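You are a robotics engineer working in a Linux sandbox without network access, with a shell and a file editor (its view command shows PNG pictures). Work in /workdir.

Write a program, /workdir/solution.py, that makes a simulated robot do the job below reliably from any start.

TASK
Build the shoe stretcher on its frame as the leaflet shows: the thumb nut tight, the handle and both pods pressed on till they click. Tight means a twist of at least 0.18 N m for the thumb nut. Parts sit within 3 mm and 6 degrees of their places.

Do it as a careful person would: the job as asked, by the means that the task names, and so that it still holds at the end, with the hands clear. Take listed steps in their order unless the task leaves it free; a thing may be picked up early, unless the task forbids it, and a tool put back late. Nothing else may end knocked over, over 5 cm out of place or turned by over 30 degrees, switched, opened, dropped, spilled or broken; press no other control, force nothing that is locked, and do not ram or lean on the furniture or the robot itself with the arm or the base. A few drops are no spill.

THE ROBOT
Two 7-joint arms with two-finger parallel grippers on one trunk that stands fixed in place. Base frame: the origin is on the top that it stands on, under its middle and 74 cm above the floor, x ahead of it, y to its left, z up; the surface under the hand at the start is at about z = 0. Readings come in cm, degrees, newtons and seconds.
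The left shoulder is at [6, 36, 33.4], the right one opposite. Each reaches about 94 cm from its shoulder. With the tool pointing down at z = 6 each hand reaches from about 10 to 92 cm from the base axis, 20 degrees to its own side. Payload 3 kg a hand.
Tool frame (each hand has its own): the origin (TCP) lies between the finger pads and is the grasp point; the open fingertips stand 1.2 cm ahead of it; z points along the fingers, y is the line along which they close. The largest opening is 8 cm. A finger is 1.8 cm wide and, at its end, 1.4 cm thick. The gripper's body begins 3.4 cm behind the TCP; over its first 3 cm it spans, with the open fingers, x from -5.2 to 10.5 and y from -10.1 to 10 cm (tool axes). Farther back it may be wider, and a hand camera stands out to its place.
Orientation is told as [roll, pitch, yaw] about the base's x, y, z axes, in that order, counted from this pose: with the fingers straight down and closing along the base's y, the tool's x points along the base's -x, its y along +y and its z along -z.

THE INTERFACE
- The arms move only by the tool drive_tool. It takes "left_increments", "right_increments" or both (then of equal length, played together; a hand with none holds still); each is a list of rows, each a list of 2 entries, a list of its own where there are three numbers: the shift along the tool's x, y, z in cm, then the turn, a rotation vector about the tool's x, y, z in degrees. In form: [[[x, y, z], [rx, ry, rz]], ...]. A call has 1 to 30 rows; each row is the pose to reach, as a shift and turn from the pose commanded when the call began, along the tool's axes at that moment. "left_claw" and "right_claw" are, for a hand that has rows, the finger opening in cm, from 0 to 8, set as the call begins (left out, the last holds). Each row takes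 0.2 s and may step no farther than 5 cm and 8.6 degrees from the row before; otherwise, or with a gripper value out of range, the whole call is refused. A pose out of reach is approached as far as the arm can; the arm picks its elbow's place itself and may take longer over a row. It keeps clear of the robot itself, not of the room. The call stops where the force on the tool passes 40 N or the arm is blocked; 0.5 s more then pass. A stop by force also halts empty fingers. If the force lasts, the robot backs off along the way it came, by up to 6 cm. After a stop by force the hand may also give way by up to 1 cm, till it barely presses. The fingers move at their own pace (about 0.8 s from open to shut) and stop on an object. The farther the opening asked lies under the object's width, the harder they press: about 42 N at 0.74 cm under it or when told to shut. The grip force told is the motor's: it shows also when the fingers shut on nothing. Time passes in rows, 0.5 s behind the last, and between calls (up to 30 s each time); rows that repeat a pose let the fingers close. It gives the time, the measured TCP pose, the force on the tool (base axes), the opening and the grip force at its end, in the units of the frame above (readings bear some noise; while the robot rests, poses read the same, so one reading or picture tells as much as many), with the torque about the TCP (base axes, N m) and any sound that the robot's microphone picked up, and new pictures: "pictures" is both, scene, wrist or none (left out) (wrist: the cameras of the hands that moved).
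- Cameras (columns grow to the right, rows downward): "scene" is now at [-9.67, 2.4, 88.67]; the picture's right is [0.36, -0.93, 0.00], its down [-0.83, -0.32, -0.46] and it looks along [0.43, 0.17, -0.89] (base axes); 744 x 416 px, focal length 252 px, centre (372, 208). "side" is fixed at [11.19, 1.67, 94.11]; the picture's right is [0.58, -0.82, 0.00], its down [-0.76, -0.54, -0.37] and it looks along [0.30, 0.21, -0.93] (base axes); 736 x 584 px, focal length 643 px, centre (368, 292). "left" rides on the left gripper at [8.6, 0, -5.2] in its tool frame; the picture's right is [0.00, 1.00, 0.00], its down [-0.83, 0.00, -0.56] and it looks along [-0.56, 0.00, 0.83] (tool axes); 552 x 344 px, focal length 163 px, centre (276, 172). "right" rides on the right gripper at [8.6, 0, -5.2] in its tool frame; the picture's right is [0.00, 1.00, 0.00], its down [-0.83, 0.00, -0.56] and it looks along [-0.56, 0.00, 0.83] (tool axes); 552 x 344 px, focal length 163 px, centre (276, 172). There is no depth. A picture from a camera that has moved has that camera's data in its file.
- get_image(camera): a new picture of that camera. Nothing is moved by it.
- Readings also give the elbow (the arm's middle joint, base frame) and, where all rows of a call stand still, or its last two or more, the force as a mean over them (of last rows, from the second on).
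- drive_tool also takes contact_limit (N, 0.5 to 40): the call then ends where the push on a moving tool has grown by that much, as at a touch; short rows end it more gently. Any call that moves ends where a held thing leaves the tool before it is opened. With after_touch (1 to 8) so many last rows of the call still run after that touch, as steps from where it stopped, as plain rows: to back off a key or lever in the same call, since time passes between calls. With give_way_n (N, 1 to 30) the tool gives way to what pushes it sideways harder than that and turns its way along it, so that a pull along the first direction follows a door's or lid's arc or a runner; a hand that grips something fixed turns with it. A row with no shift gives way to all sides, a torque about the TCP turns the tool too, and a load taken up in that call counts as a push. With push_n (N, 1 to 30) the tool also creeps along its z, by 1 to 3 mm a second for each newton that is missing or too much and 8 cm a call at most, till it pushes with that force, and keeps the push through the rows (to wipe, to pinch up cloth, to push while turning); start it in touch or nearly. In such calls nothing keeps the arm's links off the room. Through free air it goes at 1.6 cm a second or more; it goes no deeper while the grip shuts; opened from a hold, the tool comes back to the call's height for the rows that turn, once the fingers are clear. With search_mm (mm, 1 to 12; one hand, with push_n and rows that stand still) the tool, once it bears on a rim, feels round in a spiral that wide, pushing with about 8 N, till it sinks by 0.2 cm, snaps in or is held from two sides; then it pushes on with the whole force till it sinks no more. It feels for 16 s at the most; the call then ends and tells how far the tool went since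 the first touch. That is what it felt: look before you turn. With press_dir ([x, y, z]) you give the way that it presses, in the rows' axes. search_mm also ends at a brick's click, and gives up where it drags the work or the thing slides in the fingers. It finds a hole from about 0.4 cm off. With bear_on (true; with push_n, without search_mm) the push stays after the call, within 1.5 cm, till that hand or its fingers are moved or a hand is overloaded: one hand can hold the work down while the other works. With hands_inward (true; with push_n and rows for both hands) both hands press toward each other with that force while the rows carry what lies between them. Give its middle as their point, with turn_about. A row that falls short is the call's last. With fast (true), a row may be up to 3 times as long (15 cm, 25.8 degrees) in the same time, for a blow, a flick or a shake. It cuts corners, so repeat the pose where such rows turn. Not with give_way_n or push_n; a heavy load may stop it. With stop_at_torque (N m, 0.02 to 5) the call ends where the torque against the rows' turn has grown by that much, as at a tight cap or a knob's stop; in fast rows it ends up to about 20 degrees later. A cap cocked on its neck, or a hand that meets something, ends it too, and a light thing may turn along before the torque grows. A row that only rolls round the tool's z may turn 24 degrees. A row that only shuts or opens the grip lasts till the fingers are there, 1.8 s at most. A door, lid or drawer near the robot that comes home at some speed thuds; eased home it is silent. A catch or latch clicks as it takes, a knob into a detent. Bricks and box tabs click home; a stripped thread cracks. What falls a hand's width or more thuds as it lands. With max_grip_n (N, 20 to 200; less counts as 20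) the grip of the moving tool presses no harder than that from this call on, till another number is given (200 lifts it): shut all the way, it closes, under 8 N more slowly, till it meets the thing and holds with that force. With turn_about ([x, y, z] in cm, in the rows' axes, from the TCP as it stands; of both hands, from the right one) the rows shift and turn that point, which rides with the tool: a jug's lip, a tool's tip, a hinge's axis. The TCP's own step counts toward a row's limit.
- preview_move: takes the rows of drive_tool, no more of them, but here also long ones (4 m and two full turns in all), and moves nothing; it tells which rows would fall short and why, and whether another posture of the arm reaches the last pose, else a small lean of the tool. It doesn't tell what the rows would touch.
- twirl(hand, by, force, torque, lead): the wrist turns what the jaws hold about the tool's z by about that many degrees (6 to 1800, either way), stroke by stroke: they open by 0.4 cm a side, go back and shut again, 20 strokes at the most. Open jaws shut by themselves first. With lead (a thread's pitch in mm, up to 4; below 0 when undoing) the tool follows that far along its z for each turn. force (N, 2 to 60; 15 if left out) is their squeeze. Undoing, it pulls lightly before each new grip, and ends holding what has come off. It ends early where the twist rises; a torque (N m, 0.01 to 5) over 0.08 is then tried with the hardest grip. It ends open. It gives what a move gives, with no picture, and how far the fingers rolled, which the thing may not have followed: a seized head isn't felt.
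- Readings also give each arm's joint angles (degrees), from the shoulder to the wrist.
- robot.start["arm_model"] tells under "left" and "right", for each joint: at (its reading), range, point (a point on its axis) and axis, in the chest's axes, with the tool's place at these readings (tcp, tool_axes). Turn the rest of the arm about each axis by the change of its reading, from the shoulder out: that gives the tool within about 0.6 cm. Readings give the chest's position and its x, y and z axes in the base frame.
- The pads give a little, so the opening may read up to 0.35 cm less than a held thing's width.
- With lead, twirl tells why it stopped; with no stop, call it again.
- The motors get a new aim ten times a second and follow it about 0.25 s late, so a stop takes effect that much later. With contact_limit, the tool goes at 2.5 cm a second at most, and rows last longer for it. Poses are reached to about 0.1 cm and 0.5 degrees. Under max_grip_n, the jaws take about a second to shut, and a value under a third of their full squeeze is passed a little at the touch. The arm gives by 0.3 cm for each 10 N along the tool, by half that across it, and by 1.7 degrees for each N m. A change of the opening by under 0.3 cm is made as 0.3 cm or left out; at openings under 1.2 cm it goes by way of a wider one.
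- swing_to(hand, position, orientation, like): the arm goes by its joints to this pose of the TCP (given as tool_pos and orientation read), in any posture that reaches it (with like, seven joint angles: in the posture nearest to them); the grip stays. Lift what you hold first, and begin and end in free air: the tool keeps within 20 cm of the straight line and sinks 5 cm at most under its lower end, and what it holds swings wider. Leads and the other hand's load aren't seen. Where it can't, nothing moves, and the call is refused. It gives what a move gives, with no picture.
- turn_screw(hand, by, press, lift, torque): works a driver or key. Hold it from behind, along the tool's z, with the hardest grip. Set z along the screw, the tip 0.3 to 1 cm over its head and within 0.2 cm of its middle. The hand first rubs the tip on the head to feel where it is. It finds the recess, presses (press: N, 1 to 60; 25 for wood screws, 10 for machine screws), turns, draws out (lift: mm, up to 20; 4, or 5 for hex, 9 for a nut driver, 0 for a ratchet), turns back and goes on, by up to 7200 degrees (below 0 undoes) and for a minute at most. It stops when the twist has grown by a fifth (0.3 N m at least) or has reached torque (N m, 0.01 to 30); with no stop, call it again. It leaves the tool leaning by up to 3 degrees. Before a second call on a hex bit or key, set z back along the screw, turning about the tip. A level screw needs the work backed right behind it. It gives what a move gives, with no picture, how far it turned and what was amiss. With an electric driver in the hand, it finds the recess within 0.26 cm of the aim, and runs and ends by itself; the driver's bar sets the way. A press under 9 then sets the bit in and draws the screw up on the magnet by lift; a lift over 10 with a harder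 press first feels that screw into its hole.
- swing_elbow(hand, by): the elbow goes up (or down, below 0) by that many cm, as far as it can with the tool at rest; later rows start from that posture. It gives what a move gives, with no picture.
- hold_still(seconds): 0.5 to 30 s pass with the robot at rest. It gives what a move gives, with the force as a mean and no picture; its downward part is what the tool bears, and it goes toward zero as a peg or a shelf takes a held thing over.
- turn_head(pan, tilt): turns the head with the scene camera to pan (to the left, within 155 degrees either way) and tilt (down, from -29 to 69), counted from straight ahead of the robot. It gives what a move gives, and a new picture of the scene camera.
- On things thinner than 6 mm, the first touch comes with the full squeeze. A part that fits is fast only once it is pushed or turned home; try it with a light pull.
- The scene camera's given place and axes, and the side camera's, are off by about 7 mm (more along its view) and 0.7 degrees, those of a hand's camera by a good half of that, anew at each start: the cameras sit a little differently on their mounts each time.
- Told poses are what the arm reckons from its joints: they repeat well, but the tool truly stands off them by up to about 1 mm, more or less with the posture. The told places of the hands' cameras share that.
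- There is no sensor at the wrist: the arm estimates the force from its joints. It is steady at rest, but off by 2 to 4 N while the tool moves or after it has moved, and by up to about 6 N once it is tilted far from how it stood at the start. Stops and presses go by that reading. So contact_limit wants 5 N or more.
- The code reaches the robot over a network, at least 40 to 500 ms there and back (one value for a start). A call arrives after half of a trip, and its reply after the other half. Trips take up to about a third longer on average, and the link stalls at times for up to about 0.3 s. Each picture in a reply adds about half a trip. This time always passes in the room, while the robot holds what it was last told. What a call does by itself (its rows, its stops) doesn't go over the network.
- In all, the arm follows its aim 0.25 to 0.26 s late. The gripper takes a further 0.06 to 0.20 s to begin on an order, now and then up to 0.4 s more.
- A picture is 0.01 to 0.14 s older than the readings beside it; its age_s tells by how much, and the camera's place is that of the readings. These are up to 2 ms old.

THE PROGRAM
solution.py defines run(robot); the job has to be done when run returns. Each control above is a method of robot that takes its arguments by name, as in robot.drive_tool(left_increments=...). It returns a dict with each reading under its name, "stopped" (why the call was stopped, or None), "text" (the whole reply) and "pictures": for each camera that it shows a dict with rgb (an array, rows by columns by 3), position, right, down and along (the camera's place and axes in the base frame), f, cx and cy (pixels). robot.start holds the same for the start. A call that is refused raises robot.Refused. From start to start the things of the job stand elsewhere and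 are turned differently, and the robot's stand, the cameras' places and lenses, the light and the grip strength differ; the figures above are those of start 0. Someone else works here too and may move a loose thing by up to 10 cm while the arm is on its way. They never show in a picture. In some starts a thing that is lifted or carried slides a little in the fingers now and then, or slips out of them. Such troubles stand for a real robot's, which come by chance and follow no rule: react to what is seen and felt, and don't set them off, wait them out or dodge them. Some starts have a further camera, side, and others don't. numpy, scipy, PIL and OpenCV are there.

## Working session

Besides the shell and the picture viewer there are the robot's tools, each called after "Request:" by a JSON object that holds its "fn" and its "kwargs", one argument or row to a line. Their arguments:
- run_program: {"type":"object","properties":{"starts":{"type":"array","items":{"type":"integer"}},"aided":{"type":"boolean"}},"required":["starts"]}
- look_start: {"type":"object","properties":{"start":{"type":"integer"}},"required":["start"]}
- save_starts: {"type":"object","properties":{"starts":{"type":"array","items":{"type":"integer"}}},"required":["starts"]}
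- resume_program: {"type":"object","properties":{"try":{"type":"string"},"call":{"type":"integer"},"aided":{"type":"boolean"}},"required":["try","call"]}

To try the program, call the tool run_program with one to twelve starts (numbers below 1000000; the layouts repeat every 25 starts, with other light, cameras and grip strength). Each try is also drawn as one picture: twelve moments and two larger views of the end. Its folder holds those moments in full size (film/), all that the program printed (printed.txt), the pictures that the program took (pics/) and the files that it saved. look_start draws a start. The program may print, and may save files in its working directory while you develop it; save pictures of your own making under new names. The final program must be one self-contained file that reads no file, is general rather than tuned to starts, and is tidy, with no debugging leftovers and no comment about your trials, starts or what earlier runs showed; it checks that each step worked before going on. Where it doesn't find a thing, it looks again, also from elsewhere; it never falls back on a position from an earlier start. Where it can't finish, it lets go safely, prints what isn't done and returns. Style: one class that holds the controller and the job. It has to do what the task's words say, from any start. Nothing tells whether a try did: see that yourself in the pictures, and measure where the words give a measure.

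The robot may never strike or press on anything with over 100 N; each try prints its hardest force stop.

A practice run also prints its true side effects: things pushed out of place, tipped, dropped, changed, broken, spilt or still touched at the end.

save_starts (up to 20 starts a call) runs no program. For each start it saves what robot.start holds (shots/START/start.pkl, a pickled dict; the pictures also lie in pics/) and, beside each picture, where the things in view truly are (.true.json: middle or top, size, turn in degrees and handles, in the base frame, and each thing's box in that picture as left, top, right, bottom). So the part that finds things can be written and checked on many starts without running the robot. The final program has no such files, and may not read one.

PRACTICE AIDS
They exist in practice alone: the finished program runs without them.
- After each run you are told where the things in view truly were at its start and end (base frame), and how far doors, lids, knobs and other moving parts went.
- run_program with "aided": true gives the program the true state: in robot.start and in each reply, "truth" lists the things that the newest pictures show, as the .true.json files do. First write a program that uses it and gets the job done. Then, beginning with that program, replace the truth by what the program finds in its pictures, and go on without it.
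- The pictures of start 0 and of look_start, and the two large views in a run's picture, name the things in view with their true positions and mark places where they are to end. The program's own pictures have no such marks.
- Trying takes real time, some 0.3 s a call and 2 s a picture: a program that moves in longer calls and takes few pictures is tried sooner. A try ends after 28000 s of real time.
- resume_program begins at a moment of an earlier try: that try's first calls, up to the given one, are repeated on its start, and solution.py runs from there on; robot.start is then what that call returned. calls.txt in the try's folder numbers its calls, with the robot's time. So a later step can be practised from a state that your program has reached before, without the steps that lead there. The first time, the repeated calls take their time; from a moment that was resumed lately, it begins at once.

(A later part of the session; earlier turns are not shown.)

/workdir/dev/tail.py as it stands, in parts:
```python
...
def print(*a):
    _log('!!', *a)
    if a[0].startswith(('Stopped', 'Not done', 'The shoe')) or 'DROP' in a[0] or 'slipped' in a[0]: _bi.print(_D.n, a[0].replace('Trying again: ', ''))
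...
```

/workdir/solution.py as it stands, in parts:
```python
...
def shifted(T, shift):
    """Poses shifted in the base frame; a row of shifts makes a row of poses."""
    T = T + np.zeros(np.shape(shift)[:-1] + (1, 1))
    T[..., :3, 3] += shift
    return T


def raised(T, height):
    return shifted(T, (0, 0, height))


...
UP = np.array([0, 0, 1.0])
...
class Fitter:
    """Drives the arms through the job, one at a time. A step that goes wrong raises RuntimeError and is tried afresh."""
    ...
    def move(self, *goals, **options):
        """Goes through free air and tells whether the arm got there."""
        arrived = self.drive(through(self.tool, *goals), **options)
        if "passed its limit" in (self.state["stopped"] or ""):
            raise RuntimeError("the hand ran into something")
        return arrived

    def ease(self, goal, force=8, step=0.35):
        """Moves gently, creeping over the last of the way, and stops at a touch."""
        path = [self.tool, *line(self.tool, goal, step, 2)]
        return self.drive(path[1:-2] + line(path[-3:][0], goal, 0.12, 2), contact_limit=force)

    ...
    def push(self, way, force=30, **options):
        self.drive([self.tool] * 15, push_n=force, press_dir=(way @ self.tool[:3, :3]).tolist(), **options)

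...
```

Request:
{"fn": "run_program", "kwargs": {
  "starts": [712,713,714,715,716,717,718,719,720,721,722,724]
}}

```text
start 712: the program ran to its end; ended at 725 s after 284 calls; force stops 0; side effects: none; picture: runs/044_start712/film.png
truly, at the start (base frame, cm): left toe half middle [43.7, -5.9, 2.2], turned -88.0 degrees; right toe half middle [22.6, -1.4, 2.2], turned -117.0 degrees; heel block middle [35.2, 34.7, 2.2], turned -174.0 degrees; cone spindle middle [20.0, 17.1, 2.6], turned 76.0 degrees; knurled wheel middle [47.4, 28.6, 3.4], turned 95.0 degrees; yoke plate middle [48.0, 22.3, 1.8], turned -85.0 degrees; thumb nut middle [31.0, 27.3, 0.7], turned -150.0 degrees; stretcher handle middle [23.3, 30.4, 2.6], turned 76.0 degrees; white bunion pod middle [32.4, -7.5, 0.8], turned -106.0 degrees; blue bunion pod middle [38.0, 28.6, 0.8], turned 7.0 degrees; leaflet middle [64.6, 12.0, 13.3], turned -90.0 degrees; green strap end middle [53.3, 56.6, 0.6], turned -90.0 degrees; green strap middle [43.5, 56.5, 0.4]; red strap end middle [51.4, 62.6, 0.6], turned -90.0 degrees; red strap middle [43.5, 62.6, 0.4]; green strap end middle [33.7, 56.6, 0.6], turned -90.0 degrees
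truly, at the end (base frame, cm): left toe half middle [38.7, 3.3, 3.6], turned -90.0 degrees; right toe half middle [34.2, 3.3, 3.6], turned -90.0 degrees; heel block middle [36.5, 17.0, 3.6], turned -90.0 degrees; cone spindle middle [36.5, 16.0, 3.8], turned 180.0 degrees; knurled wheel middle [36.4, 21.9, 3.7], turned -180.0 degrees; yoke plate middle [36.5, 6.6, 5.9], turned -90.0 degrees; thumb nut middle [36.5, 5.5, 6.8], turned -171.0 degrees; stretcher handle middle [36.4, 25.3, 3.8], turned 180.0 degrees; white bunion pod middle [38.9, 2.3, 4.3], turned -69.0 degrees; blue bunion pod middle [34.0, 1.3, 4.0], turned 172.0 degrees; stretcher frame middle [36.5, 9.7, 4.0], turned -90.0 degrees; fittings board middle [48.4, 18.7, 1.0], turned -85.0 degrees; spindle rest middle [20.8, 20.6, 1.2], turned -104.0 degrees; pale lift middle [36.3, -23.0, 0.4], turned -95.0 degrees; dark lift middle [27.5, -22.9, 0.4], turned -83.0 degrees; leaflet middle [64.6, 12.0, 13.3], turned -90.0 degrees
The shoe stretcher is built.

start 713: the program ran to its end; ended at 851 s after 340 calls; force stops 0; side effects: none; picture: runs/044_start713/film.png
truly, at the start (base frame, cm): left toe half middle [43.1, -5.1, 2.2], turned -90.0 degrees; right toe half middle [19.9, -4.6, 2.2], turned -100.0 degrees; heel block middle [34.6, 28.9, 2.2], turned -138.0 degrees; cone spindle middle [17.4, 14.8, 2.6], turned 66.0 degrees; knurled wheel middle [43.6, 33.3, 3.4], turned 101.0 degrees; yoke plate middle [44.8, 27.1, 1.8], turned -79.0 degrees; thumb nut middle [41.5, 40.4, 0.7], turned -81.0 degrees; stretcher handle middle [23.1, 27.3, 2.6], turned 66.0 degrees; white bunion pod middle [54.4, 36.0, 0.8], turned 7.0 degrees; blue bunion pod middle [62.1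, 38.3, 0.8], turned -135.0 degrees; leaflet middle [64.6, 12.0, 13.3], turned -90.0 degrees; green strap middle [43.5, 56.5, 0.4]; green strap end middle [33.7, 56.6, 0.6], turned -90.0 degrees; red strap middle [43.5, 62.6, 0.4]; red strap end middle [35.6, 62.6, 0.6], turned -90.0 degrees; green strap end middle [53.3, 56.6, 0.6], turned -90.0 degrees
truly, at the end (base frame, cm): left toe half middle [38.8, 3.4, 3.6], turned -90.0 degrees; right toe half middle [34.3, 3.4, 3.6], turned -90.0 degrees; heel block middle [36.4, 17.1, 3.6], turned -90.0 degrees; cone spindle middle [36.5, 16.2, 3.8], turned 1.0 degrees; knurled wheel middle [36.4, 22.2, 3.7], turned 1.0 degrees; yoke plate middle [36.6, 6.7, 5.9], turned -89.0 degrees; thumb nut middle [36.5, 5.7, 6.8], turned -144.0 degrees; stretcher handle middle [36.4, 25.4, 3.8], turned 180.0 degrees; white bunion pod middle [39.0, 2.5, 4.3], turned -58.0 degrees; blue bunion pod middle [34.1, 1.4, 4.0], turned -130.0 degrees; stretcher frame middle [36.5, 9.8, 4.0], turned -90.0 degrees; spindle rest middle [18.8, 18.1, 1.2], turned -115.0 degrees; pale lift middle [36.4, -23.0, 0.4], turned -95.0 degrees; fittings board middle [45.5, 23.5, 1.0], turned -80.0 degrees; dark lift middle [27.5, -22.9, 0.4], turned -83.0 degrees; leaflet middle [64.6, 12.0, 13.3], turned -90.0 degrees
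The shoe stretcher is built.

start 714: the program ran to its end; ended at 867 s after 331 calls; force stops 0; side effects: none; picture: runs/044_start714/film.png
truly, at the start (base frame, cm): left toe half middle [48.3, -4.2, 2.2], turned -77.0 degrees; right toe half middle [17.5, 2.8, 2.2], turned -78.0 degrees; heel block middle [52.6, 43.9, 2.2], turned -37.0 degrees; cone spindle middle [25.4, 19.8, 2.6], turned 89.0 degrees; knurled wheel middle [49.2, 34.2, 3.4], turned 79.0 degrees; yoke plate middle [48.0, 28.0, 1.8], turned -101.0 degrees; thumb nut middle [46.3, 8.3, 0.7], turned -88.0 degrees; stretcher handle middle [25.8, 33.6, 2.6], turned 89.0 degrees; white bunion pod middle [31.8, 15.1, 0.8], turned -134.0 degrees; blue bunion pod middle [12.4, 13.9, 0.8], turned -59.0 degrees; leaflet middle [64.6, 17.0, 13.3], turned -90.0 degrees; wing nut middle [52.3, -20.1, 1.2], turned -90.0 degrees; rubber top piece middle [45.0, -18.0, 0.4], turned -80.0 degrees; green strap middle [43.5, 61.5, 0.4]; green strap end middle [33.7, 61.6, 0.6], turned -90.0 degrees; green strap end middle [53.3, 61.6, 0.6], turned -90.0 degrees
truly, at the end (base frame, cm): left toe half middle [38.7, 8.3, 3.6], turned -90.0 degrees; right toe half middle [34.2, 8.3, 3.6], turned -90.0 degrees; heel block middle [36.4, 22.0, 3.6], turned -90.0 degrees; cone spindle middle [36.4, 21.1, 3.8], turned -180.0 degrees; knurled wheel middle [36.3, 26.9, 3.7], turned 1.0 degrees; yoke plate middle [36.4, 11.6, 5.9], turned -90.0 degrees; thumb nut middle [36.5, 10.6, 6.8], turned -177.0 degrees; stretcher handle middle [36.3, 30.3, 3.8], turned -179.0 degrees; white bunion pod middle [38.9, 7.4, 4.3], turned -78.0 degrees; blue bunion pod middle [34.0, 6.4, 4.0], turned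 -149.0 degrees; stretcher frame middle [36.5, 14.7, 4.0], turned -90.0 degrees; spindle rest middle [25.5, 23.4, 1.2], turned -91.0 degrees; fittings board middle [47.2, 24.4, 1.0], turned -101.0 degrees; pale lift middle [36.4, -18.0, 0.4], turned -95.0 degrees; dark lift middle [27.5, -17.9, 0.4], turned -83.0 degrees; leaflet middle [64.6, 17.0, 13.3], turned -90.0 degrees
Trying again: the white pod did not come between the fingers.
Trying again: the white pod did not come between the fingers.
The shoe stretcher is built.

start 715: the program ran to its end; ended at 1034 s after 324 calls; force stops 0; side effects: none; picture: runs/044_start715/film.png
truly, at the start (base frame, cm): left toe half middle [48.2, -9.7, 2.2], turned -90.0 degrees; right toe half middle [22.0, -6.8, 2.2], turned -89.0 degrees; heel block middle [34.5, 35.5, 2.2], turned -118.0 degrees; cone spindle middle [22.2, 14.1, 2.6], turned 98.0 degrees; knurled wheel middle [48.5, 28.5, 3.4], turned 90.0 degrees; yoke plate middle [48.5, 22.2, 1.8], turned -90.0 degrees; thumb nut middle [30.3, 3.2, 0.7], turned -25.0 degrees; stretcher handle middle [20.3, 27.7, 2.6], turned 98.0 degrees; white bunion pod middle [52.5, 16.1, 0.8], turned 149.0 degrees; blue bunion pod middle [37.7, 26.5, 0.8], turned 154.0 degrees; leaflet middle [64.6, 12.0, 13.3], turned -90.0 degrees; wing nut middle [52.3, -25.1, 1.2], turned -90.0 degrees; rubber top piece middle [45.0, -23.0, 0.4], turned -80.0 degrees; fittings board middle [48.5, 18.5, 1.0], turned -90.0 degrees; stretcher frame middle [36.5, 9.8, 4.0], turned -90.0 degrees; green strap middle [43.5, 56.5, 0.4]
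truly, at the end (base frame, cm): left toe half middle [38.8, 3.2, 3.6], turned -90.0 degrees; right toe half middle [34.2, 3.3, 3.6], turned -90.0 degrees; heel block middle [36.5, 17.0, 3.6], turned -90.0 degrees; cone spindle middle [36.6, 16.1, 3.8], turned 179.0 degrees; knurled wheel middle [36.6, 21.9, 3.7], turned 0.0 degrees; yoke plate middle [36.5, 6.6, 5.9], turned -90.0 degrees; thumb nut middle [36.5, 5.5, 6.8], turned -78.0 degrees; stretcher handle middle [36.7, 25.3, 3.8], turned 179.0 degrees; white bunion pod middle [39.0, 2.3, 4.3], turned -61.0 degrees; blue bunion pod middle [34.0, 1.3, 4.0], turned -139.0 degrees; stretcher frame middle [36.5, 9.7, 4.0], turned -90.0 degrees; spindle rest middle [21.8, 17.7, 1.2], turned -82.0 degrees; fittings board middle [48.5, 18.5, 1.0], turned -90.0 degrees; pale lift middle [36.4, -23.0, 0.4], turned -95.0 degrees; dark lift middle [27.5, -22.9, 0.4], turned -83.0 degrees; leaflet middle [64.6, 12.0, 13.3], turned -90.0 degrees
The shoe stretcher is built.

start 716: the program ran to its end; ended at 743 s after 271 calls; force stops 1, the hardest at 40 N; side effects: none; picture: runs/044_start716/film.png
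truly, at the start (base frame, cm): left toe half middle [48.8, -0.8, 2.2], turned -115.0 degrees; right toe half middle [20.4, 8.8, 2.2], turned -70.0 degrees; heel block middle [39.0, 39.9, 2.2], turned 16.0 degrees; cone spindle middle [23.0, 27.8, 2.6], turned 108.0 degrees; knurled wheel middle [48.9, 37.6, 3.4], turned 84.0 degrees; yoke plate middle [49.0, 31.2, 1.8], turned -89.0 degrees; thumb nut middle [33.5, 2.4, 0.7], turned -153.0 degrees; stretcher handle middle [18.7, 40.9, 2.6], turned 108.0 degrees; white bunion pod middle [41.5, 31.1, 0.8], turned -117.0 degrees; blue bunion pod middle [49.5, 44.8, 0.8], turned -91.0 degrees; leaflet middle [64.6, 22.0, 13.3], turned -90.0 degrees; wing nut middle [52.3, -15.1, 1.2], turned -90.0 degrees; rubber top piece middle [45.0, -13.0, 0.4], turned -80.0 degrees; pale lift middle [36.4, -13.0, 0.4], turned -95.0 degrees; stretcher frame middle [36.5, 19.8, 4.0], turned -90.0 degrees; green strap middle [43.5, 66.5, 0.4]
truly, at the end (base frame, cm): left toe half middle [38.8, 13.4, 3.6], turned -90.0 degrees; right toe half middle [34.2, 13.4, 3.6], turned -90.0 degrees; heel block middle [36.5, 27.1, 3.6], turned -91.0 degrees; cone spindle middle [36.5, 26.2, 3.8], turned 0.0 degrees; knurled wheel middle [48.9, 37.6, 3.4], turned 40.0 degrees; yoke plate middle [36.5, 16.7, 6.0], turned -90.0 degrees; thumb nut middle [36.2, 11.4, 5.1], turned 116.0 degrees; stretcher handle middle [18.7, 40.9, 2.6], turned 105.0 degrees; white bunion pod middle [41.5, 31.1, 0.8], turned -117.0 degrees; blue bunion pod middle [49.5, 44.8, 0.8], turned -91.0 degrees; stretcher frame middle [36.5, 19.8, 4.0], turned -90.0 degrees; fittings board middle [49.1, 27.6, 1.0], turned -89.0 degrees; leaflet middle [64.6, 22.0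, 13.3], turned -90.0 degrees; spindle rest middle [21.9, 31.2, 1.2], turned -71.0 degrees; pale lift middle [36.4, -13.0, 0.4], turned -95.0 degrees; rubber top piece middle [45.0, -13.0, 0.4], turned -80.0 degrees
Trying again: the left half slipped out of the fingers.
Trying again: the nut does not show on its seat.
Trying again: there is no way to take the nut.
Trying again: there is no way to take the nut.
Trying again: there is no way to take the nut.
Trying again: there is no way to take the nut.
Trying again: there is no way to take the nut.
Trying again: there is no way to take the nut.
Trying again: there is no way to take the nut.
Trying again: there is no way to take the nut.
Trying again: there is no way to take the nut.
Trying again: there is no way to take the nut.
Trying again: there is no way to take the nut.
Trying again: there is no way to take the nut.
Trying again: there is no way to take the nut.
Trying again: there is no way to take the nut.
Trying again: there is no way to take the nut.
Stopped: the nut could not be mounted.
Not done: nut, wheel, handle, white pod, blue pod.

start 717: the program ran to its end; ended at 922 s after 337 calls; force stops 0; side effects: none; picture: runs/044_start717/film.png
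truly, at the start (base frame, cm): left toe half middle [49.6, -4.6, 2.2], turned -104.0 degrees; right toe half middle [25.7, 1.6, 2.2], turned -97.0 degrees; heel block middle [39.1, 33.7, 2.2], turned 124.0 degrees; cone spindle middle [27.0, 22.1, 2.6], turned 99.0 degrees; knurled wheel middle [49.3, 27.6, 3.4], turned 93.0 degrees; yoke plate middle [49.6, 21.2, 1.8], turned -87.0 degrees; thumb nut middle [54.0, 43.0, 0.7], turned 42.0 degrees; stretcher handle middle [24.8, 35.6, 2.6], turned 99.0 degrees; white bunion pod middle [41.4, 26.9, 0.8], turned 137.0 degrees; blue bunion pod middle [31.4, 9.3, 0.8], turned 120.0 degrees; leaflet middle [64.6, 12.0, 13.3], turned -90.0 degrees; fittings board middle [49.8, 17.6, 1.0], turned -87.0 degrees; green strap end middle [33.7, 56.6, 0.6], turned -90.0 degrees; green strap middle [43.5, 56.5, 0.4]; stretcher frame middle [36.5, 9.8, 4.0], turned -90.0 degrees; spindle rest middle [26.4, 25.6, 1.2], turned -81.0 degrees
truly, at the end (base frame, cm): left toe half middle [38.7, 3.3, 3.6], turned -90.0 degrees; right toe half middle [34.2, 3.3, 3.6], turned -90.0 degrees; heel block middle [36.5, 17.0, 3.6], turned -90.0 degrees; cone spindle middle [36.4, 16.1, 3.8], turned 1.0 degrees; knurled wheel middle [36.4, 21.9, 3.7], turned 1.0 degrees; yoke plate middle [36.4, 6.6, 5.9], turned -89.0 degrees; thumb nut middle [36.5, 5.6, 6.8], turned 9.0 degrees; stretcher handle middle [36.3, 25.3, 3.8], turned -179.0 degrees; white bunion pod middle [38.9, 2.4, 4.3], turned -60.0 degrees; blue bunion pod middle [34.0, 1.4, 4.0], turned -177.0 degrees; stretcher frame middle [36.5, 9.7, 4.0], turned -90.0 degrees; fittings board middle [49.8, 17.6, 1.0], turned -87.0 degrees; pale lift middle [36.4, -23.0, 0.4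], turned -95.0 degrees; dark lift middle [27.5, -22.9, 0.4], turned -83.0 degrees; spindle rest middle [26.4, 25.6, 1.2], turned -81.0 degrees; leaflet middle [64.6, 12.0, 13.3], turned -90.0 degrees
Trying again: the heel slipped out of the fingers.
Trying again: the blue pod slipped out of the fingers.
The shoe stretcher is built.

start 718: the program ran to its end; ended at 1260 s after 408 calls; force stops 0; side effects: none; picture: runs/044_start718/film.png
truly, at the start (base frame, cm): left toe half middle [50.4, -2.0, 2.2], turned -101.0 degrees; right toe half middle [26.8, -1.4, 2.2], turned -64.0 degrees; heel block middle [51.9, 39.7, 2.2], turned -166.0 degrees; cone spindle middle [27.7, 20.5, 2.6], turned 98.0 degrees; knurled wheel middle [50.1, 29.7, 3.4], turned 90.0 degrees; yoke plate middle [50.1, 23.3, 1.8], turned -90.0 degrees; thumb nut middle [41.7, 33.4, 0.7], turned -71.0 degrees; stretcher handle middle [25.8, 34.1, 2.6], turned 98.0 degrees; white bunion pod middle [16.6, 9.8, 0.8], turned -8.0 degrees; blue bunion pod middle [34.2, 29.5, 0.8], turned 93.0 degrees; leaflet middle [64.6, 12.0, 13.3], turned -90.0 degrees; stretcher frame middle [36.5, 9.8, 4.0], turned -90.0 degrees; fittings board middle [50.1, 19.7, 1.0], turned -90.0 degrees; rubber top piece middle [45.0, -23.0, 0.4], turned -80.0 degrees; wing nut middle [52.3, -25.1, 1.2], turned -90.0 degrees; green strap end middle [33.7, 56.6, 0.6], turned -90.0 degrees
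truly, at the end (base frame, cm): left toe half middle [38.7, 3.3, 3.6], turned -90.0 degrees; right toe half middle [34.2, 3.3, 3.6], turned -90.0 degrees; heel block middle [36.4, 17.0, 3.6], turned -90.0 degrees; cone spindle middle [36.4, 16.1, 3.8], turned 1.0 degrees; knurled wheel middle [36.4, 22.0, 3.7], turned 0.0 degrees; yoke plate middle [36.4, 6.6, 5.9], turned -90.0 degrees; thumb nut middle [36.4, 5.6, 6.8], turned -63.0 degrees; stretcher handle middle [36.4, 25.4, 3.8], turned -180.0 degrees; white bunion pod middle [38.9, 2.3, 4.3], turned -69.0 degrees; blue bunion pod middle [34.0, 1.3, 4.0], turned -152.0 degrees; stretcher frame middle [36.4, 9.7, 4.0], turned -90.0 degrees; spindle rest middle [27.2, 24.1, 1.2], turned -82.0 degrees; pale lift middle [36.4, -23.0, 0.4], turned -95.0 degrees; fittings board middle [50.1, 19.7, 1.0], turned -90.0 degrees; dark lift middle [27.5, -22.9, 0.4], turned -83.0 degrees; leaflet middle [64.6, 12.0, 13.3], turned -90.0 degrees
Trying again: the nut does not show on its seat.
Trying again: there is no way to take the nut.
Trying again: there is no way to take the nut.
Trying again: there is no way to take the nut.
Trying again: there is no way to take the nut.
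The nut does not lie where it seemed to.
Trying again: there is no way to take the nut.
The nut does not lie where it seemed to.
The nut does not lie where it seemed to.
Trying again: there is no way to take the nut.
The shoe stretcher is built.

start 719: the program ran to its end; ended at 798 s after 309 calls; force stops 0; side effects: none; picture: runs/044_start719/film.png
truly, at the start (base frame, cm): left toe half middle [43.0, -11.1, 2.2], turned -91.0 degrees; right toe half middle [27.4, -6.3, 2.2], turned -73.0 degrees; heel block middle [31.8, 27.8, 2.2], turned 144.0 degrees; cone spindle middle [20.2, 18.0, 2.6], turned 79.0 degrees; knurled wheel middle [48.8, 27.7, 3.4], turned 91.0 degrees; yoke plate middle [48.9, 21.4, 1.8], turned -89.0 degrees; thumb nut middle [40.7, 26.1, 0.7], turned 148.0 degrees; stretcher handle middle [22.8, 31.5, 2.6], turned 79.0 degrees; white bunion pod middle [29.8, 11.3, 0.8], turned 34.0 degrees; blue bunion pod middle [30.1, 35.4, 0.8], turned 113.0 degrees; leaflet middle [64.6, 12.0, 13.3], turned -90.0 degrees; stretcher frame middle [36.5, 9.8, 4.0], turned -90.0 degrees; wing nut middle [52.3, -25.1, 1.2], turned -90.0 degrees; rubber top piece middle [45.0, -23.0, 0.4], turned -80.0 degrees; fittings board middle [48.9, 17.7, 1.0], turned -89.0 degrees; green strap end middle [53.3, 56.6, 0.6], turned -90.0 degrees
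truly, at the end (base frame, cm): left toe half middle [38.8, 3.4, 3.6], turned -90.0 degrees; right toe half middle [34.3, 3.4, 3.6], turned -90.0 degrees; heel block middle [36.5, 17.1, 3.6], turned -90.0 degrees; cone spindle middle [36.5, 16.2, 3.8], turned 180.0 degrees; knurled wheel middle [36.5, 22.0, 3.7], turned 0.0 degrees; yoke plate middle [36.6, 6.7, 5.9], turned -90.0 degrees; thumb nut middle [36.5, 5.7, 6.8], turned 129.0 degrees; stretcher handle middle [36.5, 25.4, 3.8], turned 180.0 degrees; white bunion pod middle [39.0, 2.4, 4.3], turned -59.0 degrees; blue bunion pod middle [34.1, 1.5, 4.0], turned -147.0 degrees; stretcher frame middle [36.5, 9.8, 4.0], turned -90.0 degrees; fittings board middle [48.9, 17.7, 1.0], turned -89.0 degrees; spindle rest middle [20.8, 21.5, 1.2], turned -101.0 degrees; pale lift middle [36.4, -23.0, 0.4], turned -95.0 degrees; dark lift middle [27.5, -22.9, 0.4], turned -83.0 degrees; leaflet middle [64.6, 12.0, 13.3], turned -90.0 degrees
The shoe stretcher is built.

start 720: the program ran to its end; ended at 789 s after 308 calls; force stops 1, the hardest at 45 N; side effects: none; picture: runs/044_start720/film.png
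truly, at the start (base frame, cm): left toe half middle [49.8, 15.0, 2.2], turned -96.0 degrees; right toe half middle [15.1, 20.7, 2.2], turned -82.0 degrees; heel block middle [37.7, 53.1, 2.2], turned 73.0 degrees; cone spindle middle [22.1, 39.3, 2.6], turned 96.0 degrees; knurled wheel middle [49.0, 48.0, 3.4], turned 92.0 degrees; yoke plate middle [49.2, 41.6, 1.8], turned -88.0 degrees; thumb nut middle [34.8, 8.5, 0.7], turned -17.0 degrees; stretcher handle middle [20.7, 53.0, 2.6], turned 96.0 degrees; white bunion pod middle [21.3, 61.0, 0.8], turned -31.0 degrees; blue bunion pod middle [49.4, 55.3, 0.8], turned -52.0 degrees; wing nut middle [52.3, -5.2, 1.2], turned -90.0 degrees; green strap end middle [33.7, 76.6, 0.6], turned -90.0 degrees; rubber top piece middle [45.0, -3.0, 0.4], turned -80.0 degrees; red strap end middle [35.6, 82.6, 0.6], turned -90.0 degrees; leaflet middle [64.6, 32.0, 13.3], turned -90.0 degrees; leaflet middle [64.6, -23.0, 13.3], turned -90.0 degrees
truly, at the end (base frame, cm): left toe half middle [38.8, 23.3, 3.6], turned -90.0 degrees; right toe half middle [34.2, 23.3, 3.6], turned -90.0 degrees; heel block middle [36.4, 37.0, 3.6], turned -90.0 degrees; cone spindle middle [36.5, 36.0, 3.8], turned 180.0 degrees; knurled wheel middle [36.5, 42.0, 3.7], turned 0.0 degrees; yoke plate middle [36.5, 26.6, 5.9], turned -90.0 degrees; thumb nut middle [36.5, 25.5, 6.8], turned -66.0 degrees; stretcher handle middle [36.5, 45.3, 3.8], turned 7.0 degrees; white bunion pod middle [38.9, 22.3, 4.3], turned -69.0 degrees; blue bunion pod middle [34.0, 21.3, 4.0], turned -139.0 degrees; stretcher frame middle [36.5, 29.7, 4.0], turned -90.0 degrees; leaflet middle [64.6, 32.0, 13.3], turned -90.0 degrees; pale lift middle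 [36.3, -3.0, 0.4], turned -95.0 degrees; rubber top piece middle [45.0, -3.0, 0.4], turned -80.0 degrees; fittings board middle [49.3, 38.0, 1.0], turned -89.0 degrees; dark lift middle [27.5, -2.9, 0.4], turned -83.0 degrees
Trying again: the left half slipped out of the fingers.
The shoe stretcher is built.

start 721: the program ran to its end; ended at 804 s after 329 calls; force stops 0; side effects: none; picture: runs/044_start721/film.png
truly, at the start (base frame, cm): left toe half middle [48.9, -10.9, 2.2], turned -77.0 degrees; right toe half middle [28.4, -8.5, 2.2], turned -72.0 degrees; heel block middle [30.2, 39.6, 2.2], turned -100.0 degrees; cone spindle middle [26.0, 15.8, 2.6], turned 90.0 degrees; knurled wheel middle [44.0, 32.0, 3.4], turned 100.0 degrees; yoke plate middle [45.1, 25.7, 1.8], turned -80.0 degrees; thumb nut middle [48.6, 5.2, 0.7], turned 165.0 degrees; stretcher handle middle [26.0, 29.6, 2.6], turned 90.0 degrees; white bunion pod middle [20.1, 3.3, 0.8], turned -22.0 degrees; blue bunion pod middle [37.2, 31.7, 0.8], turned -54.0 degrees; leaflet middle [64.6, 12.0, 13.3], turned -90.0 degrees; green strap end middle [33.7, 56.6, 0.6], turned -90.0 degrees; green strap middle [43.5, 56.5, 0.4]; fittings board middle [45.7, 22.1, 1.0], turned -80.0 degrees; green strap end middle [53.3, 56.6, 0.6], turned -90.0 degrees; red strap end middle [35.6, 62.6, 0.6], turned -90.0 degrees
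truly, at the end (base frame, cm): left toe half middle [38.8, 3.3, 3.6], turned -90.0 degrees; right toe half middle [34.2, 3.3, 3.6], turned -90.0 degrees; heel block middle [36.4, 16.9, 3.6], turned -90.0 degrees; cone spindle middle [36.4, 16.0, 3.8], turned 180.0 degrees; knurled wheel middle [36.4, 21.9, 3.7], turned 180.0 degrees; yoke plate middle [36.5, 6.6, 5.9], turned -90.0 degrees; thumb nut middle [36.5, 5.5, 6.8], turned 91.0 degrees; stretcher handle middle [36.4, 25.3, 3.8], turned 180.0 degrees; white bunion pod middle [39.0, 2.3, 4.3], turned -57.0 degrees; blue bunion pod middle [34.0, 1.3, 4.0], turned -130.0 degrees; stretcher frame middle [36.5, 9.7, 4.0], turned -90.0 degrees; spindle rest middle [26.0, 19.4, 1.2], turned -90.0 degrees; fittings board middle [45.7, 22.1, 1.0], turned -80.0 degrees; pale lift middle [36.4, -23.0, 0.4], turned -95.0 degrees; dark lift middle [27.5, -22.9, 0.4], turned -83.0 degrees; leaflet middle [64.6, 12.0, 13.3], turned -90.0 degrees
The shoe stretcher is built.

start 722: the program ran to its end; ended at 820 s after 296 calls; force stops 0; side effects: none; picture: runs/044_start722/film.png
truly, at the start (base frame, cm): left toe half middle [49.1, -10.3, 2.2], turned -105.0 degrees; right toe half middle [23.9, -6.3, 2.2], turned -86.0 degrees; heel block middle [46.9, 38.0, 2.2], turned 0.0 degrees; cone spindle middle [26.6, 22.1, 2.6], turned 98.0 degrees; knurled wheel middle [47.5, 27.8, 3.4], turned 91.0 degrees; yoke plate middle [47.6, 21.4, 1.8], turned -89.0 degrees; thumb nut middle [20.7, 5.8, 0.7], turned -39.0 degrees; stretcher handle middle [24.7, 35.8, 2.6], turned 98.0 degrees; white bunion pod middle [32.8, -11.7, 0.8], turned -37.0 degrees; blue bunion pod middle [41.6, 18.3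, 0.8], turned 116.0 degrees; leaflet middle [64.6, 12.0, 13.3], turned -90.0 degrees; fittings board middle [47.6, 17.8, 1.0], turned -89.0 degrees; wing nut middle [52.3, -25.2, 1.2], turned -90.0 degrees; stretcher frame middle [36.5, 9.8, 4.0], turned -90.0 degrees; rubber top piece middle [45.0, -23.0, 0.4], turned -80.0 degrees; spindle rest middle [26.1, 25.7, 1.2], turned -82.0 degrees
truly, at the end (base frame, cm): left toe half middle [38.8, 3.3, 3.6], turned -90.0 degrees; right toe half middle [34.3, 3.3, 3.6], turned -90.0 degrees; heel block middle [36.4, 17.0, 3.6], turned -90.0 degrees; cone spindle middle [36.4, 16.0, 3.8], turned 1.0 degrees; knurled wheel middle [36.3, 21.9, 3.7], turned 1.0 degrees; yoke plate middle [36.6, 6.6, 5.9], turned -90.0 degrees; thumb nut middle [36.5, 5.5, 6.8], turned -91.0 degrees; stretcher handle middle [36.3, 25.3, 3.8], turned -179.0 degrees; white bunion pod middle [39.0, 2.3, 4.3], turned -71.0 degrees; blue bunion pod middle [34.1, 1.3, 4.0], turned -131.0 degrees; stretcher frame middle [36.5, 9.7, 4.0], turned -90.0 degrees; fittings board middle [47.6, 17.8, 1.0], turned -89.0 degrees; pale lift middle [36.3, -23.0, 0.4], turned -95.0 degrees; dark lift middle [27.5, -22.9, 0.4], turned -83.0 degrees; leaflet middle [64.6, 12.0, 13.3], turned -90.0 degrees; spindle rest middle [26.1, 25.7, 1.2], turned -82.0 degrees
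The blue pod does not lie where it seemed to.
The shoe stretcher is built.

start 724: the program ran to its end; ended at 1090 s after 479 calls; force stops 1, the hardest at 47 N; side effects: none; picture: runs/044_start724/film.png
truly, at the start (base frame, cm): left toe half middle [52.3, 25.9, 2.2], turned -90.0 degrees; right toe half middle [30.2, 20.9, 2.2], turned -90.0 degrees; heel block middle [10.4, 65.6, 2.2], turned 64.0 degrees; cone spindle middle [20.9, 44.4, 2.6], turned 96.0 degrees; knurled wheel middle [47.2, 57.5, 3.4], turned 98.0 degrees; yoke plate middle [48.0, 51.2, 1.8], turned -82.0 degrees; thumb nut middle [38.0, 66.0, 0.7], turned 145.0 degrees; stretcher handle middle [19.4, 58.0, 2.6], turned 96.0 degrees; white bunion pod middle [27.4, 54.7, 0.8], turned -3.0 degrees; blue bunion pod middle [43.7, 15.9, 0.8], turned 30.0 degrees; stretcher frame middle [36.5, 39.8, 4.0], turned -90.0 degrees; leaflet middle [64.6, -13.0, 13.3], turned -90.0 degrees; wing nut middle [52.3, 4.9, 1.2], turned -90.0 degrees; fittings board middle [48.5, 47.6, 1.0], turned -82.0 degrees; spindle rest middle [20.5, 47.9, 1.2], turned -84.0 degrees; rubber top piece middle [44.9, 7.0, 0.4], turned -80.0 degrees
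truly, at the end (base frame, cm): left toe half middle [38.8, 33.3, 3.6], turned -90.0 degrees; right toe half middle [34.3, 33.3, 3.6], turned -90.0 degrees; heel block middle [36.5, 47.0, 3.6], turned -90.0 degrees; cone spindle middle [36.5, 46.1, 3.8], turned 180.0 degrees; knurled wheel middle [36.6, 51.9, 3.7], turned 180.0 degrees; yoke plate middle [36.5, 36.6, 5.9], turned -90.0 degrees; thumb nut middle [36.6, 35.5, 6.8], turned 113.0 degrees; stretcher handle middle [36.6, 55.3, 3.8], turned 180.0 degrees; white bunion pod middle [39.0, 32.3, 4.3], turned -61.0 degrees; blue bunion pod middle [34.1, 31.3, 4.0], turned -130.0 degrees; stretcher frame middle [36.6, 39.7, 4.0], turned -90.0 degrees; leaflet middle [64.6, 42.0, 13.3], turned -90.0 degrees; fittings board middle [48.5, 47.6, 1.0], turned -82.0 degrees; rubber top piece middle [44.9, 7.0, 0.4], turned -80.0 degrees; pale lift middle [36.3, 7.0, 0.4], turned -95.0 degrees; wing nut middle [52.3, 4.9, 1.2], turned -90.0 degrees
Trying again: the spindle would not go home.
Trying again: the spindle would not go home.
Trying again: the spindle did not come between the fingers.
Trying again: the yoke slipped out of the fingers.
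The handle does not lie where it seemed to.
Trying again: the handle would not go on.
The shoe stretcher is built.
```

```bash
cd /workdir; cat > dev/nutview.py <<'E'
import glob,cv2,numpy as np,os,json,sys
def load(d):
    calls=[l.split() for l in open(d+'/calls.txt')]
    g=[int(c[0]) for c in calls if c[3]=='get_image']
    p=sorted(f for f in glob.glob(d+'/pics/*.png') if not os.path.basename(f).startswith('000'))
    tw=[(int(c[0]),float(c[1])-float(calls[i-1][1])) for i,c in enumerate(calls) if c[3]=='twirl']
    return dict(zip(g,p)),tw
def tcp(f):
    j=json.load(open(f[:-4]+'.json'))
    pos=np.array(j['position']); r,dn,al=[np.array(j[k]) for k in ('right','down','along')]
    x=-0.83*dn-0.56*al; z=-0.56*dn+0.83*al
    return pos-8.6*x+5.2*z,z
if __name__=='__main__':
    for d in sorted(glob.glob('runs/04[34]_*')):
        m,tw=load(d); ns=[n for n in m if n<tw[0][0]][-3:]
        print(d[5:],[(n,os.path.basename(m[n])[4],np.round(tcp(m[n])[0],2).tolist()) for n in ns],np.round(tcp(m[ns[-1]])[1][:2],3),[(n,round(t)) for n,t in tw])
    rows=[]
    for d in sys.argv[1:]:
        m,tw=load('runs/'+d); ns=[n for n in m if n<tw[0][0]][-3:]+[n for n in m if n>tw[0][0]][:1]
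        ims=[]
        for n in ns:
            im=cv2.imread(m[n]); im=cv2.resize(im[160:280,216:336],None,fx=3,fy=3,interpolation=cv2.INTER_CUBIC) if n<tw[0][0] else cv2.resize(im[70:250,186:366],None,fx=2,fy=2,interpolation=cv2.INTER_CUBIC)
            cv2.putText(im,d[-3:]+':'+str(n),(5,20),0,0.7,(0,255,255),2); ims.append(im)
        rows.append(np.hstack(ims))
    if rows: cv2.imwrite('pics/nutv.png',np.vstack(rows))
E
python dev/nutview.py 044_start716 044_start718 044_start717
```

```text
043_start700 [(235, 'l', [36.47, 10.47, 9.46]), (237, 'l', [36.5, 10.46, 9.03]), (239, 'l', [36.5, 10.43, 8.63])] [ 0.008 -0.001] [(240, 25), (292, 51), (295, 51), (298, 52), (301, 25)]
043_start701 [(188, 'l', [36.7, 10.57, 9.39]), (190, 'l', [36.78, 10.56, 8.81]), (192, 'l', [36.67, 10.56, 8.23])] [0.002 0.004] [(193, 50), (196, 51), (199, 50), (202, 22)]
043_start702 [(148, 'l', [36.64, 5.63, 9.48]), (150, 'l', [36.69, 5.61, 8.89]), (152, 'l', [36.65, 5.62, 8.26])] [-0.017 -0.016] [(153, 42), (156, 51), (159, 51), (162, 13)]
043_start703 [(190, 'r', [36.37, 5.47, 9.57]), (192, 'r', [36.51, 5.36, 9.09]), (194, 'r', [36.53, 5.34, 8.6])] [-0.006 -0.021] [(195, 52), (198, 51), (201, 51), (204, 36)]
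043_start704 [(175, 'r', [36.53, 5.6, 9.57]), (177, 'r', [36.48, 5.57, 8.93]), (179, 'r', [36.53, 5.5, 8.61])] [-0.001  0.005] [(180, 54), (183, 52), (186, 53), (189, 28)]
043_start705 [(183, 'l', [36.5, 5.57, 8.91]), (185, 'l', [36.35, 5.54, 8.84]), (187, 'l', [36.35, 5.57, 8.36])] [-0.029 -0.029] [(188, 41), (191, 50), (194, 51), (197, 29)]
043_start706 [(204, 'l', [36.77, 25.58, 9.32]), (206, 'l', [36.74, 25.45, 8.82]), (208, 'l', [36.76, 25.47, 8.18])] [0.004 0.001] [(209, 43), (212, 52), (215, 51), (218, 14)]
043_start707 [(195, 'l', [36.41, 15.62, 8.95]), (197, 'l', [36.23, 15.65, 8.93]), (199, 'l', [36.26, 15.63, 8.56])] [-0.029 -0.003] [(200, 42), (203, 49), (206, 49), (209, 44)]
043_start708 [(171, 'l', [36.34, 5.64, 8.89]), (173, 'l', [36.25, 5.55, 8.89]), (175, 'l', [36.2, 5.57, 8.51])] [ 0.002 -0.003] [(176, 43), (179, 52), (182, 52), (185, 40)]
043_start709 [(179, 'l', [36.52, 5.66, 9.46]), (181, 'l', [36.41, 5.71, 8.94]), (183, 'l', [36.39, 5.72, 8.34])] [-0.008 -0.001] [(184, 50), (187, 50), (190, 50), (193, 13)]
043_start710 [(190, 'l', [36.62, 5.51, 9.4]), (192, 'l', [36.64, 5.63, 8.8]), (194, 'l', [36.64, 5.58, 8.26])] [-0.001 -0.001] [(195, 51), (198, 52), (201, 52), (204, 46)]
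043_start711 [(169, 'l', [36.48, 5.68, 9.34]), (171, 'l', [36.53, 5.57, 8.84]), (173, 'l', [36.48, 5.59, 8.29])] [-0.     0.001] [(174, 51), (177, 51), (180, 51), (183, 27)]
044_start712 [(165, 'r', [36.34, 5.64, 9.53]), (167, 'r', [36.37, 5.69, 9.04]), (169, 'r', [36.41, 5.68, 8.41])] [-0.002  0.001] [(170, 42), (173, 43), (176, 52), (179, 22)]
044_start713 [(192, 'l', [36.62, 5.47, 8.79]), (194, 'l', [36.58, 5.59, 8.73]), (196, 'l', [36.59, 5.59, 8.17])] [0.005 0.004] [(197, 41), (200, 50), (203, 51), (206, 18)]
044_start714 [(209, 'l', [36.73, 10.55, 9.43]), (211, 'l', [36.79, 10.34, 8.89]), (213, 'l', [36.78, 10.39, 8.33])] [-0.002  0.005] [(214, 50), (217, 50), (220, 49), (223, 25)]
044_start715 [(198, 'l', [36.48, 5.72, 9.45]), (200, 'l', [36.57, 5.63, 8.86]), (202, 'l', [36.58, 5.64, 8.37])] [ 0.006 -0.004] [(203, 42), (206, 50), (209, 50), (212, 62), (215, 59), (218, 38)]
044_start716 [(198, 'l', [36.65, 15.68, 8.8]), (200, 'l', [36.54, 15.58, 8.87]), (202, 'l', [36.56, 15.56, 8.48])] [-0.009 -0.021] [(203, 17)]
044_start717 [(193, 'l', [36.77, 5.62, 9.44]), (195, 'l', [36.74, 5.75, 8.77]), (197, 'l', [36.72, 5.75, 8.25])] [-0.009 -0.02 ] [(198, 42), (201, 50), (204, 50), (207, 13)]
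044_start718 [(192, 'l', [36.43, 5.48, 9.02]), (194, 'l', [36.53, 5.51, 9.0]), (196, 'l', [36.56, 5.47, 8.56])] [ 0.019 -0.026] [(197, 19), (288, 50), (291, 50), (294, 51), (297, 44)]
044_start719 [(173, 'l', [36.68, 5.47, 8.76]), (175, 'l', [36.56, 5.45, 8.8]), (177, 'l', [36.56, 5.46, 8.18])] [-0.03   0.007] [(178, 42), (181, 51), (184, 50), (187, 13)]
044_start720 [(189, 'l', [36.54, 25.67, 9.4]), (191, 'l', [36.49, 25.76, 8.74]), (193, 'l', [36.49, 25.66, 8.28])] [-0.004 -0.   ] [(194, 59), (197, 51), (200, 50), (203, 16)]
044_start721 [(212, 'l', [36.63, 5.41, 8.89]), (214, 'l', [36.49, 5.42, 8.81]), (216, 'l', [36.49, 5.43, 8.46])] [0.001 0.001] [(217, 42), (220, 52), (223, 52), (226, 29)]
044_start722 [(173, 'l', [36.52, 5.79, 8.85]), (175, 'l', [36.56, 5.79, 8.87]), (177, 'l', [36.61, 5.8, 8.39])] [-0.002 -0.   ] [(178, 51), (181, 52), (184, 51), (187, 27)]
044_start724 [(314, 'l', [36.36, 35.49, 9.26]), (316, 'l', [36.54, 35.45, 8.77]), (318, 'l', [36.52, 35.43, 8.24])] [-0.001  0.008] [(319, 42), (322, 51), (325, 52), (328, 12)]
```

View /workdir/pics/nutv.png

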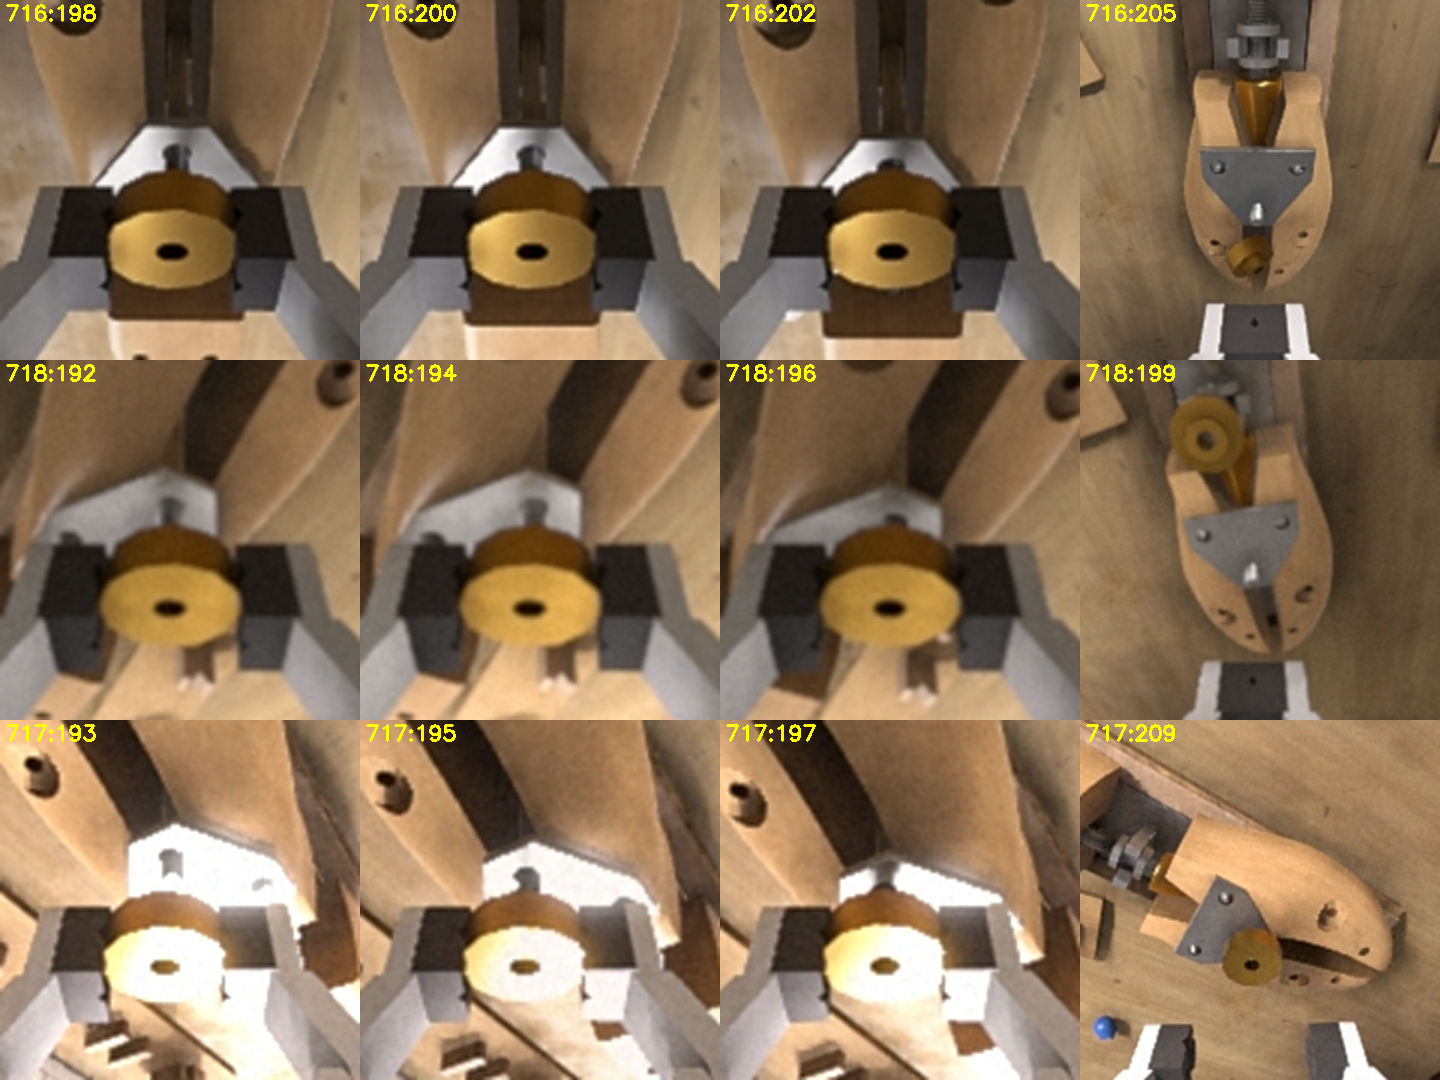

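```bash
cd /workdir; sed -n 196,206p runs/044_start716/calls.txt; cat > dev/x_nut.py <<'E'

def run(robot):
    me = Fitter.__new__(Fitter)
    me.robot, me.state = robot, robot.start
    me.arm = Record(hand="left"); me.held=None; me.task=None; me.fast=set()
    def say(tag):
        s=me.state
        print(tag, s['left_tool_pos'], 'F', s['left_ft_force'], 'o', s['left_opening'], (s['stopped'] or '')[:60], {k:str(v)[:150] for k,v in s.items() if not k.startswith(('left_','right_','chest','head','stop')) and k not in ('text','pictures','clock','arm_model')})
    home = me.tool
    say('home')
    def reset(d):
        me.ease(raised(me.tool, 0.5), 15)
        g = shifted(home, (d[0], d[1], 0))
        me.move(raised(g, 0.6), g)
    for d in ((0,0),(0.15,0),(-0.15,0),(0,0.15),(0,-0.15),(0.3,0),(-0.3,0),(0,0.3),(0,-0.3)):
        reset(d)
        me.ease(raised(me.tool,-0.6),7,0.15); say('%s adv7'%(d,))
        me.ease(raised(me.tool,-0.4),13,0.15); say('   adv13')
        me.push(-UP, 12, search_mm=3); say('   feel')
E
cat src/[a-y]_*.py dev/x_nut.py > solution.py
```

```text
196 384.3 s get_image
197 385.6 s drive_tool
198 385.7 s get_image
199 387.0 s drive_tool
200 387.1 s get_image
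201 389.1 s drive_tool
202 389.2 s get_image
203 405.9 s twirl
204 407.2 s drive_tool
205 407.3 s get_image
206 409.0 s drive_tool
```

Request:
{"fn": "resume_program", "kwargs": {
  "try": "044_start716",
  "call": 199
}}

```text
start 716: the program ran to its end; ended at 511 s after 45 calls; force stops 0; side effects: st nut is still touched; picture: runs/045_start716/film.png
truly, at the start (base frame, cm): left toe half middle [48.8, -0.8, 2.2], turned -115.0 degrees; right toe half middle [20.4, 8.8, 2.2], turned -70.0 degrees; heel block middle [39.0, 39.9, 2.2], turned 16.0 degrees; cone spindle middle [23.0, 27.8, 2.6], turned 108.0 degrees; knurled wheel middle [48.9, 37.6, 3.4], turned 84.0 degrees; yoke plate middle [49.0, 31.2, 1.8], turned -89.0 degrees; thumb nut middle [33.5, 2.4, 0.7], turned -153.0 degrees; stretcher handle middle [18.7, 40.9, 2.6], turned 108.0 degrees; white bunion pod middle [41.5, 31.1, 0.8], turned -117.0 degrees; blue bunion pod middle [49.5, 44.8, 0.8], turned -91.0 degrees; leaflet middle [64.6, 22.0, 13.3], turned -90.0 degrees; wing nut middle [52.3, -15.1, 1.2], turned -90.0 degrees; rubber top piece middle [45.0, -13.0, 0.4], turned -80.0 degrees; pale lift middle [36.4, -13.0, 0.4], turned -95.0 degrees; stretcher frame middle [36.5, 19.8, 4.0], turned -90.0 degrees; green strap middle [43.5, 66.5, 0.4]
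truly, at the end (base frame, cm): left toe half middle [38.8, 13.5, 3.6], turned -90.0 degrees; right toe half middle [34.3, 13.4, 3.6], turned -90.0 degrees; heel block middle [36.6, 27.1, 3.6], turned -90.0 degrees; cone spindle middle [36.5, 26.2, 3.8], turned 0.0 degrees; knurled wheel middle [48.9, 37.6, 3.4], turned 40.0 degrees; yoke plate middle [36.6, 16.7, 6.0], turned -90.0 degrees; thumb nut middle [36.2, 14.8, 7.1], turned -158.0 degrees; stretcher handle middle [18.7, 40.9, 2.6], turned 105.0 degrees; white bunion pod middle [41.5, 31.1, 0.8], turned -117.0 degrees; blue bunion pod middle [49.5, 44.8, 0.8], turned -91.0 degrees; stretcher frame middle [36.6, 19.8, 4.0], turned -90.0 degrees; fittings board middle [49.1, 27.6, 1.0], turned -89.0 degrees; spindle rest middle [21.9, 31.2, 1.2], turned -71.0 degrees; leaflet middle [64.6, 22.0, 13.3], turned -90.0 degrees; pale lift middle [36.4, -13.0, 0.4], turned -95.0 degrees; rubber top piece middle [45.0, -13.0, 0.4], turned -80.0 degrees
 sank and bears again, or i {"left joints allow a turn about the tool's z of": '[20.0, -350.0]', 'the left tool went since the first touch': '[0.06, 0.28, -0.25]'}
(0.3, 0) adv7 [36.77, 15.5, 8.36] F [-0.9, 2.6, 3.9] o 2.34  {"left joints allow a turn about the tool's z of": '[20.0, -350.0]'}
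   adv13 [36.78, 15.48, 8.36] F [0.7, 1.9, 1.0] o 2.34 stopped in row 4 (left hand): the force on the tool changed  {"left joints allow a turn about the tool's z of": '[20.0, -350.0]'}
   feel [36.36, 15.65, 8.15] F [1.7, 2.7, -0.3] o 2.34 stopped in row 15 (left hand): it sank and bears again, or i {"left joints allow a turn about the tool's z of": '[20.0, -350.0]', 'the left tool went since the first touch': '[-0.41, 0.17, -0.21]'}
(-0.3, 0) adv7 [36.18, 15.52, 8.36] F [-0.7, 2.6, 3.7] o 2.34  {"left joints allow a turn about the tool's z of": '[20.0, -350.0]'}
   adv13 [36.19, 15.5, 8.37] F [-0.7, 1.1, -0.4] o 2.34 stopped in row 4 (left hand): the force on the tool changed  {"left joints allow a turn about the tool's z of": '[20.0, -350.0]'}
   feel [36.61, 15.64, 8.14] F [-1.1, 2.2, 1.3] o 2.34 stopped in row 15 (left hand): it sank and bears again, or i {"left joints allow a turn about the tool's z of": '[20.0, -350.0]', 'the left tool went since the first touch': '[0.41, 0.13, -0.23]'}
(0, 0.3) adv7 [36.54, 15.82, 8.38] F [0.9, 2.0, 0.3] o 2.34 stopped in row 5 (left hand): the force on the tool changed  {"left joints allow a turn about the tool's z of": '[20.0, -350.0]'}
   adv13 [36.51, 15.83, 8.38] F [0.4, 0.7, 1.6] o 2.34 stopped in row 4 (left hand): the force on the tool changed  {"left joints allow a turn about the tool's z of": '[20.0, -350.0]'}
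   feel [36.76, 15.78, 8.19] F [-1.6, 0.5, 1.1] o 2.34 stopped in row 15 (left hand): it sank and bears again, or i {"left joints allow a turn about the tool's z of": '[20.0, -350.0]', 'the left tool went since the first touch': '[0.25, -0.03, -0.19]'}
(0, -0.3) adv7 [36.42, 15.24, 8.38] F [-1.2, 2.1, 4.5] o 2.34  {"left joints allow a turn about the tool's z of": '[20.0, -350.0]'}
   adv13 [36.43, 15.23, 8.39] F [0.7, 1.8, 0.8] o 2.34 stopped in row 3 (left hand): the force on the tool changed  {"left joints allow a turn about the tool's z of": '[20.0, -350.0]'}
   feel [36.29, 14.88, 7.88] F [-1.2, 0.3, 2.6] o 2.34 stopped in row 15 (left hand): it sank and bears again, or i {"left joints allow a turn about the tool's z of": '[20.0, -350.0]', 'the left tool went since the first touch': '[-0.15, -0.35, -0.5]'}
```

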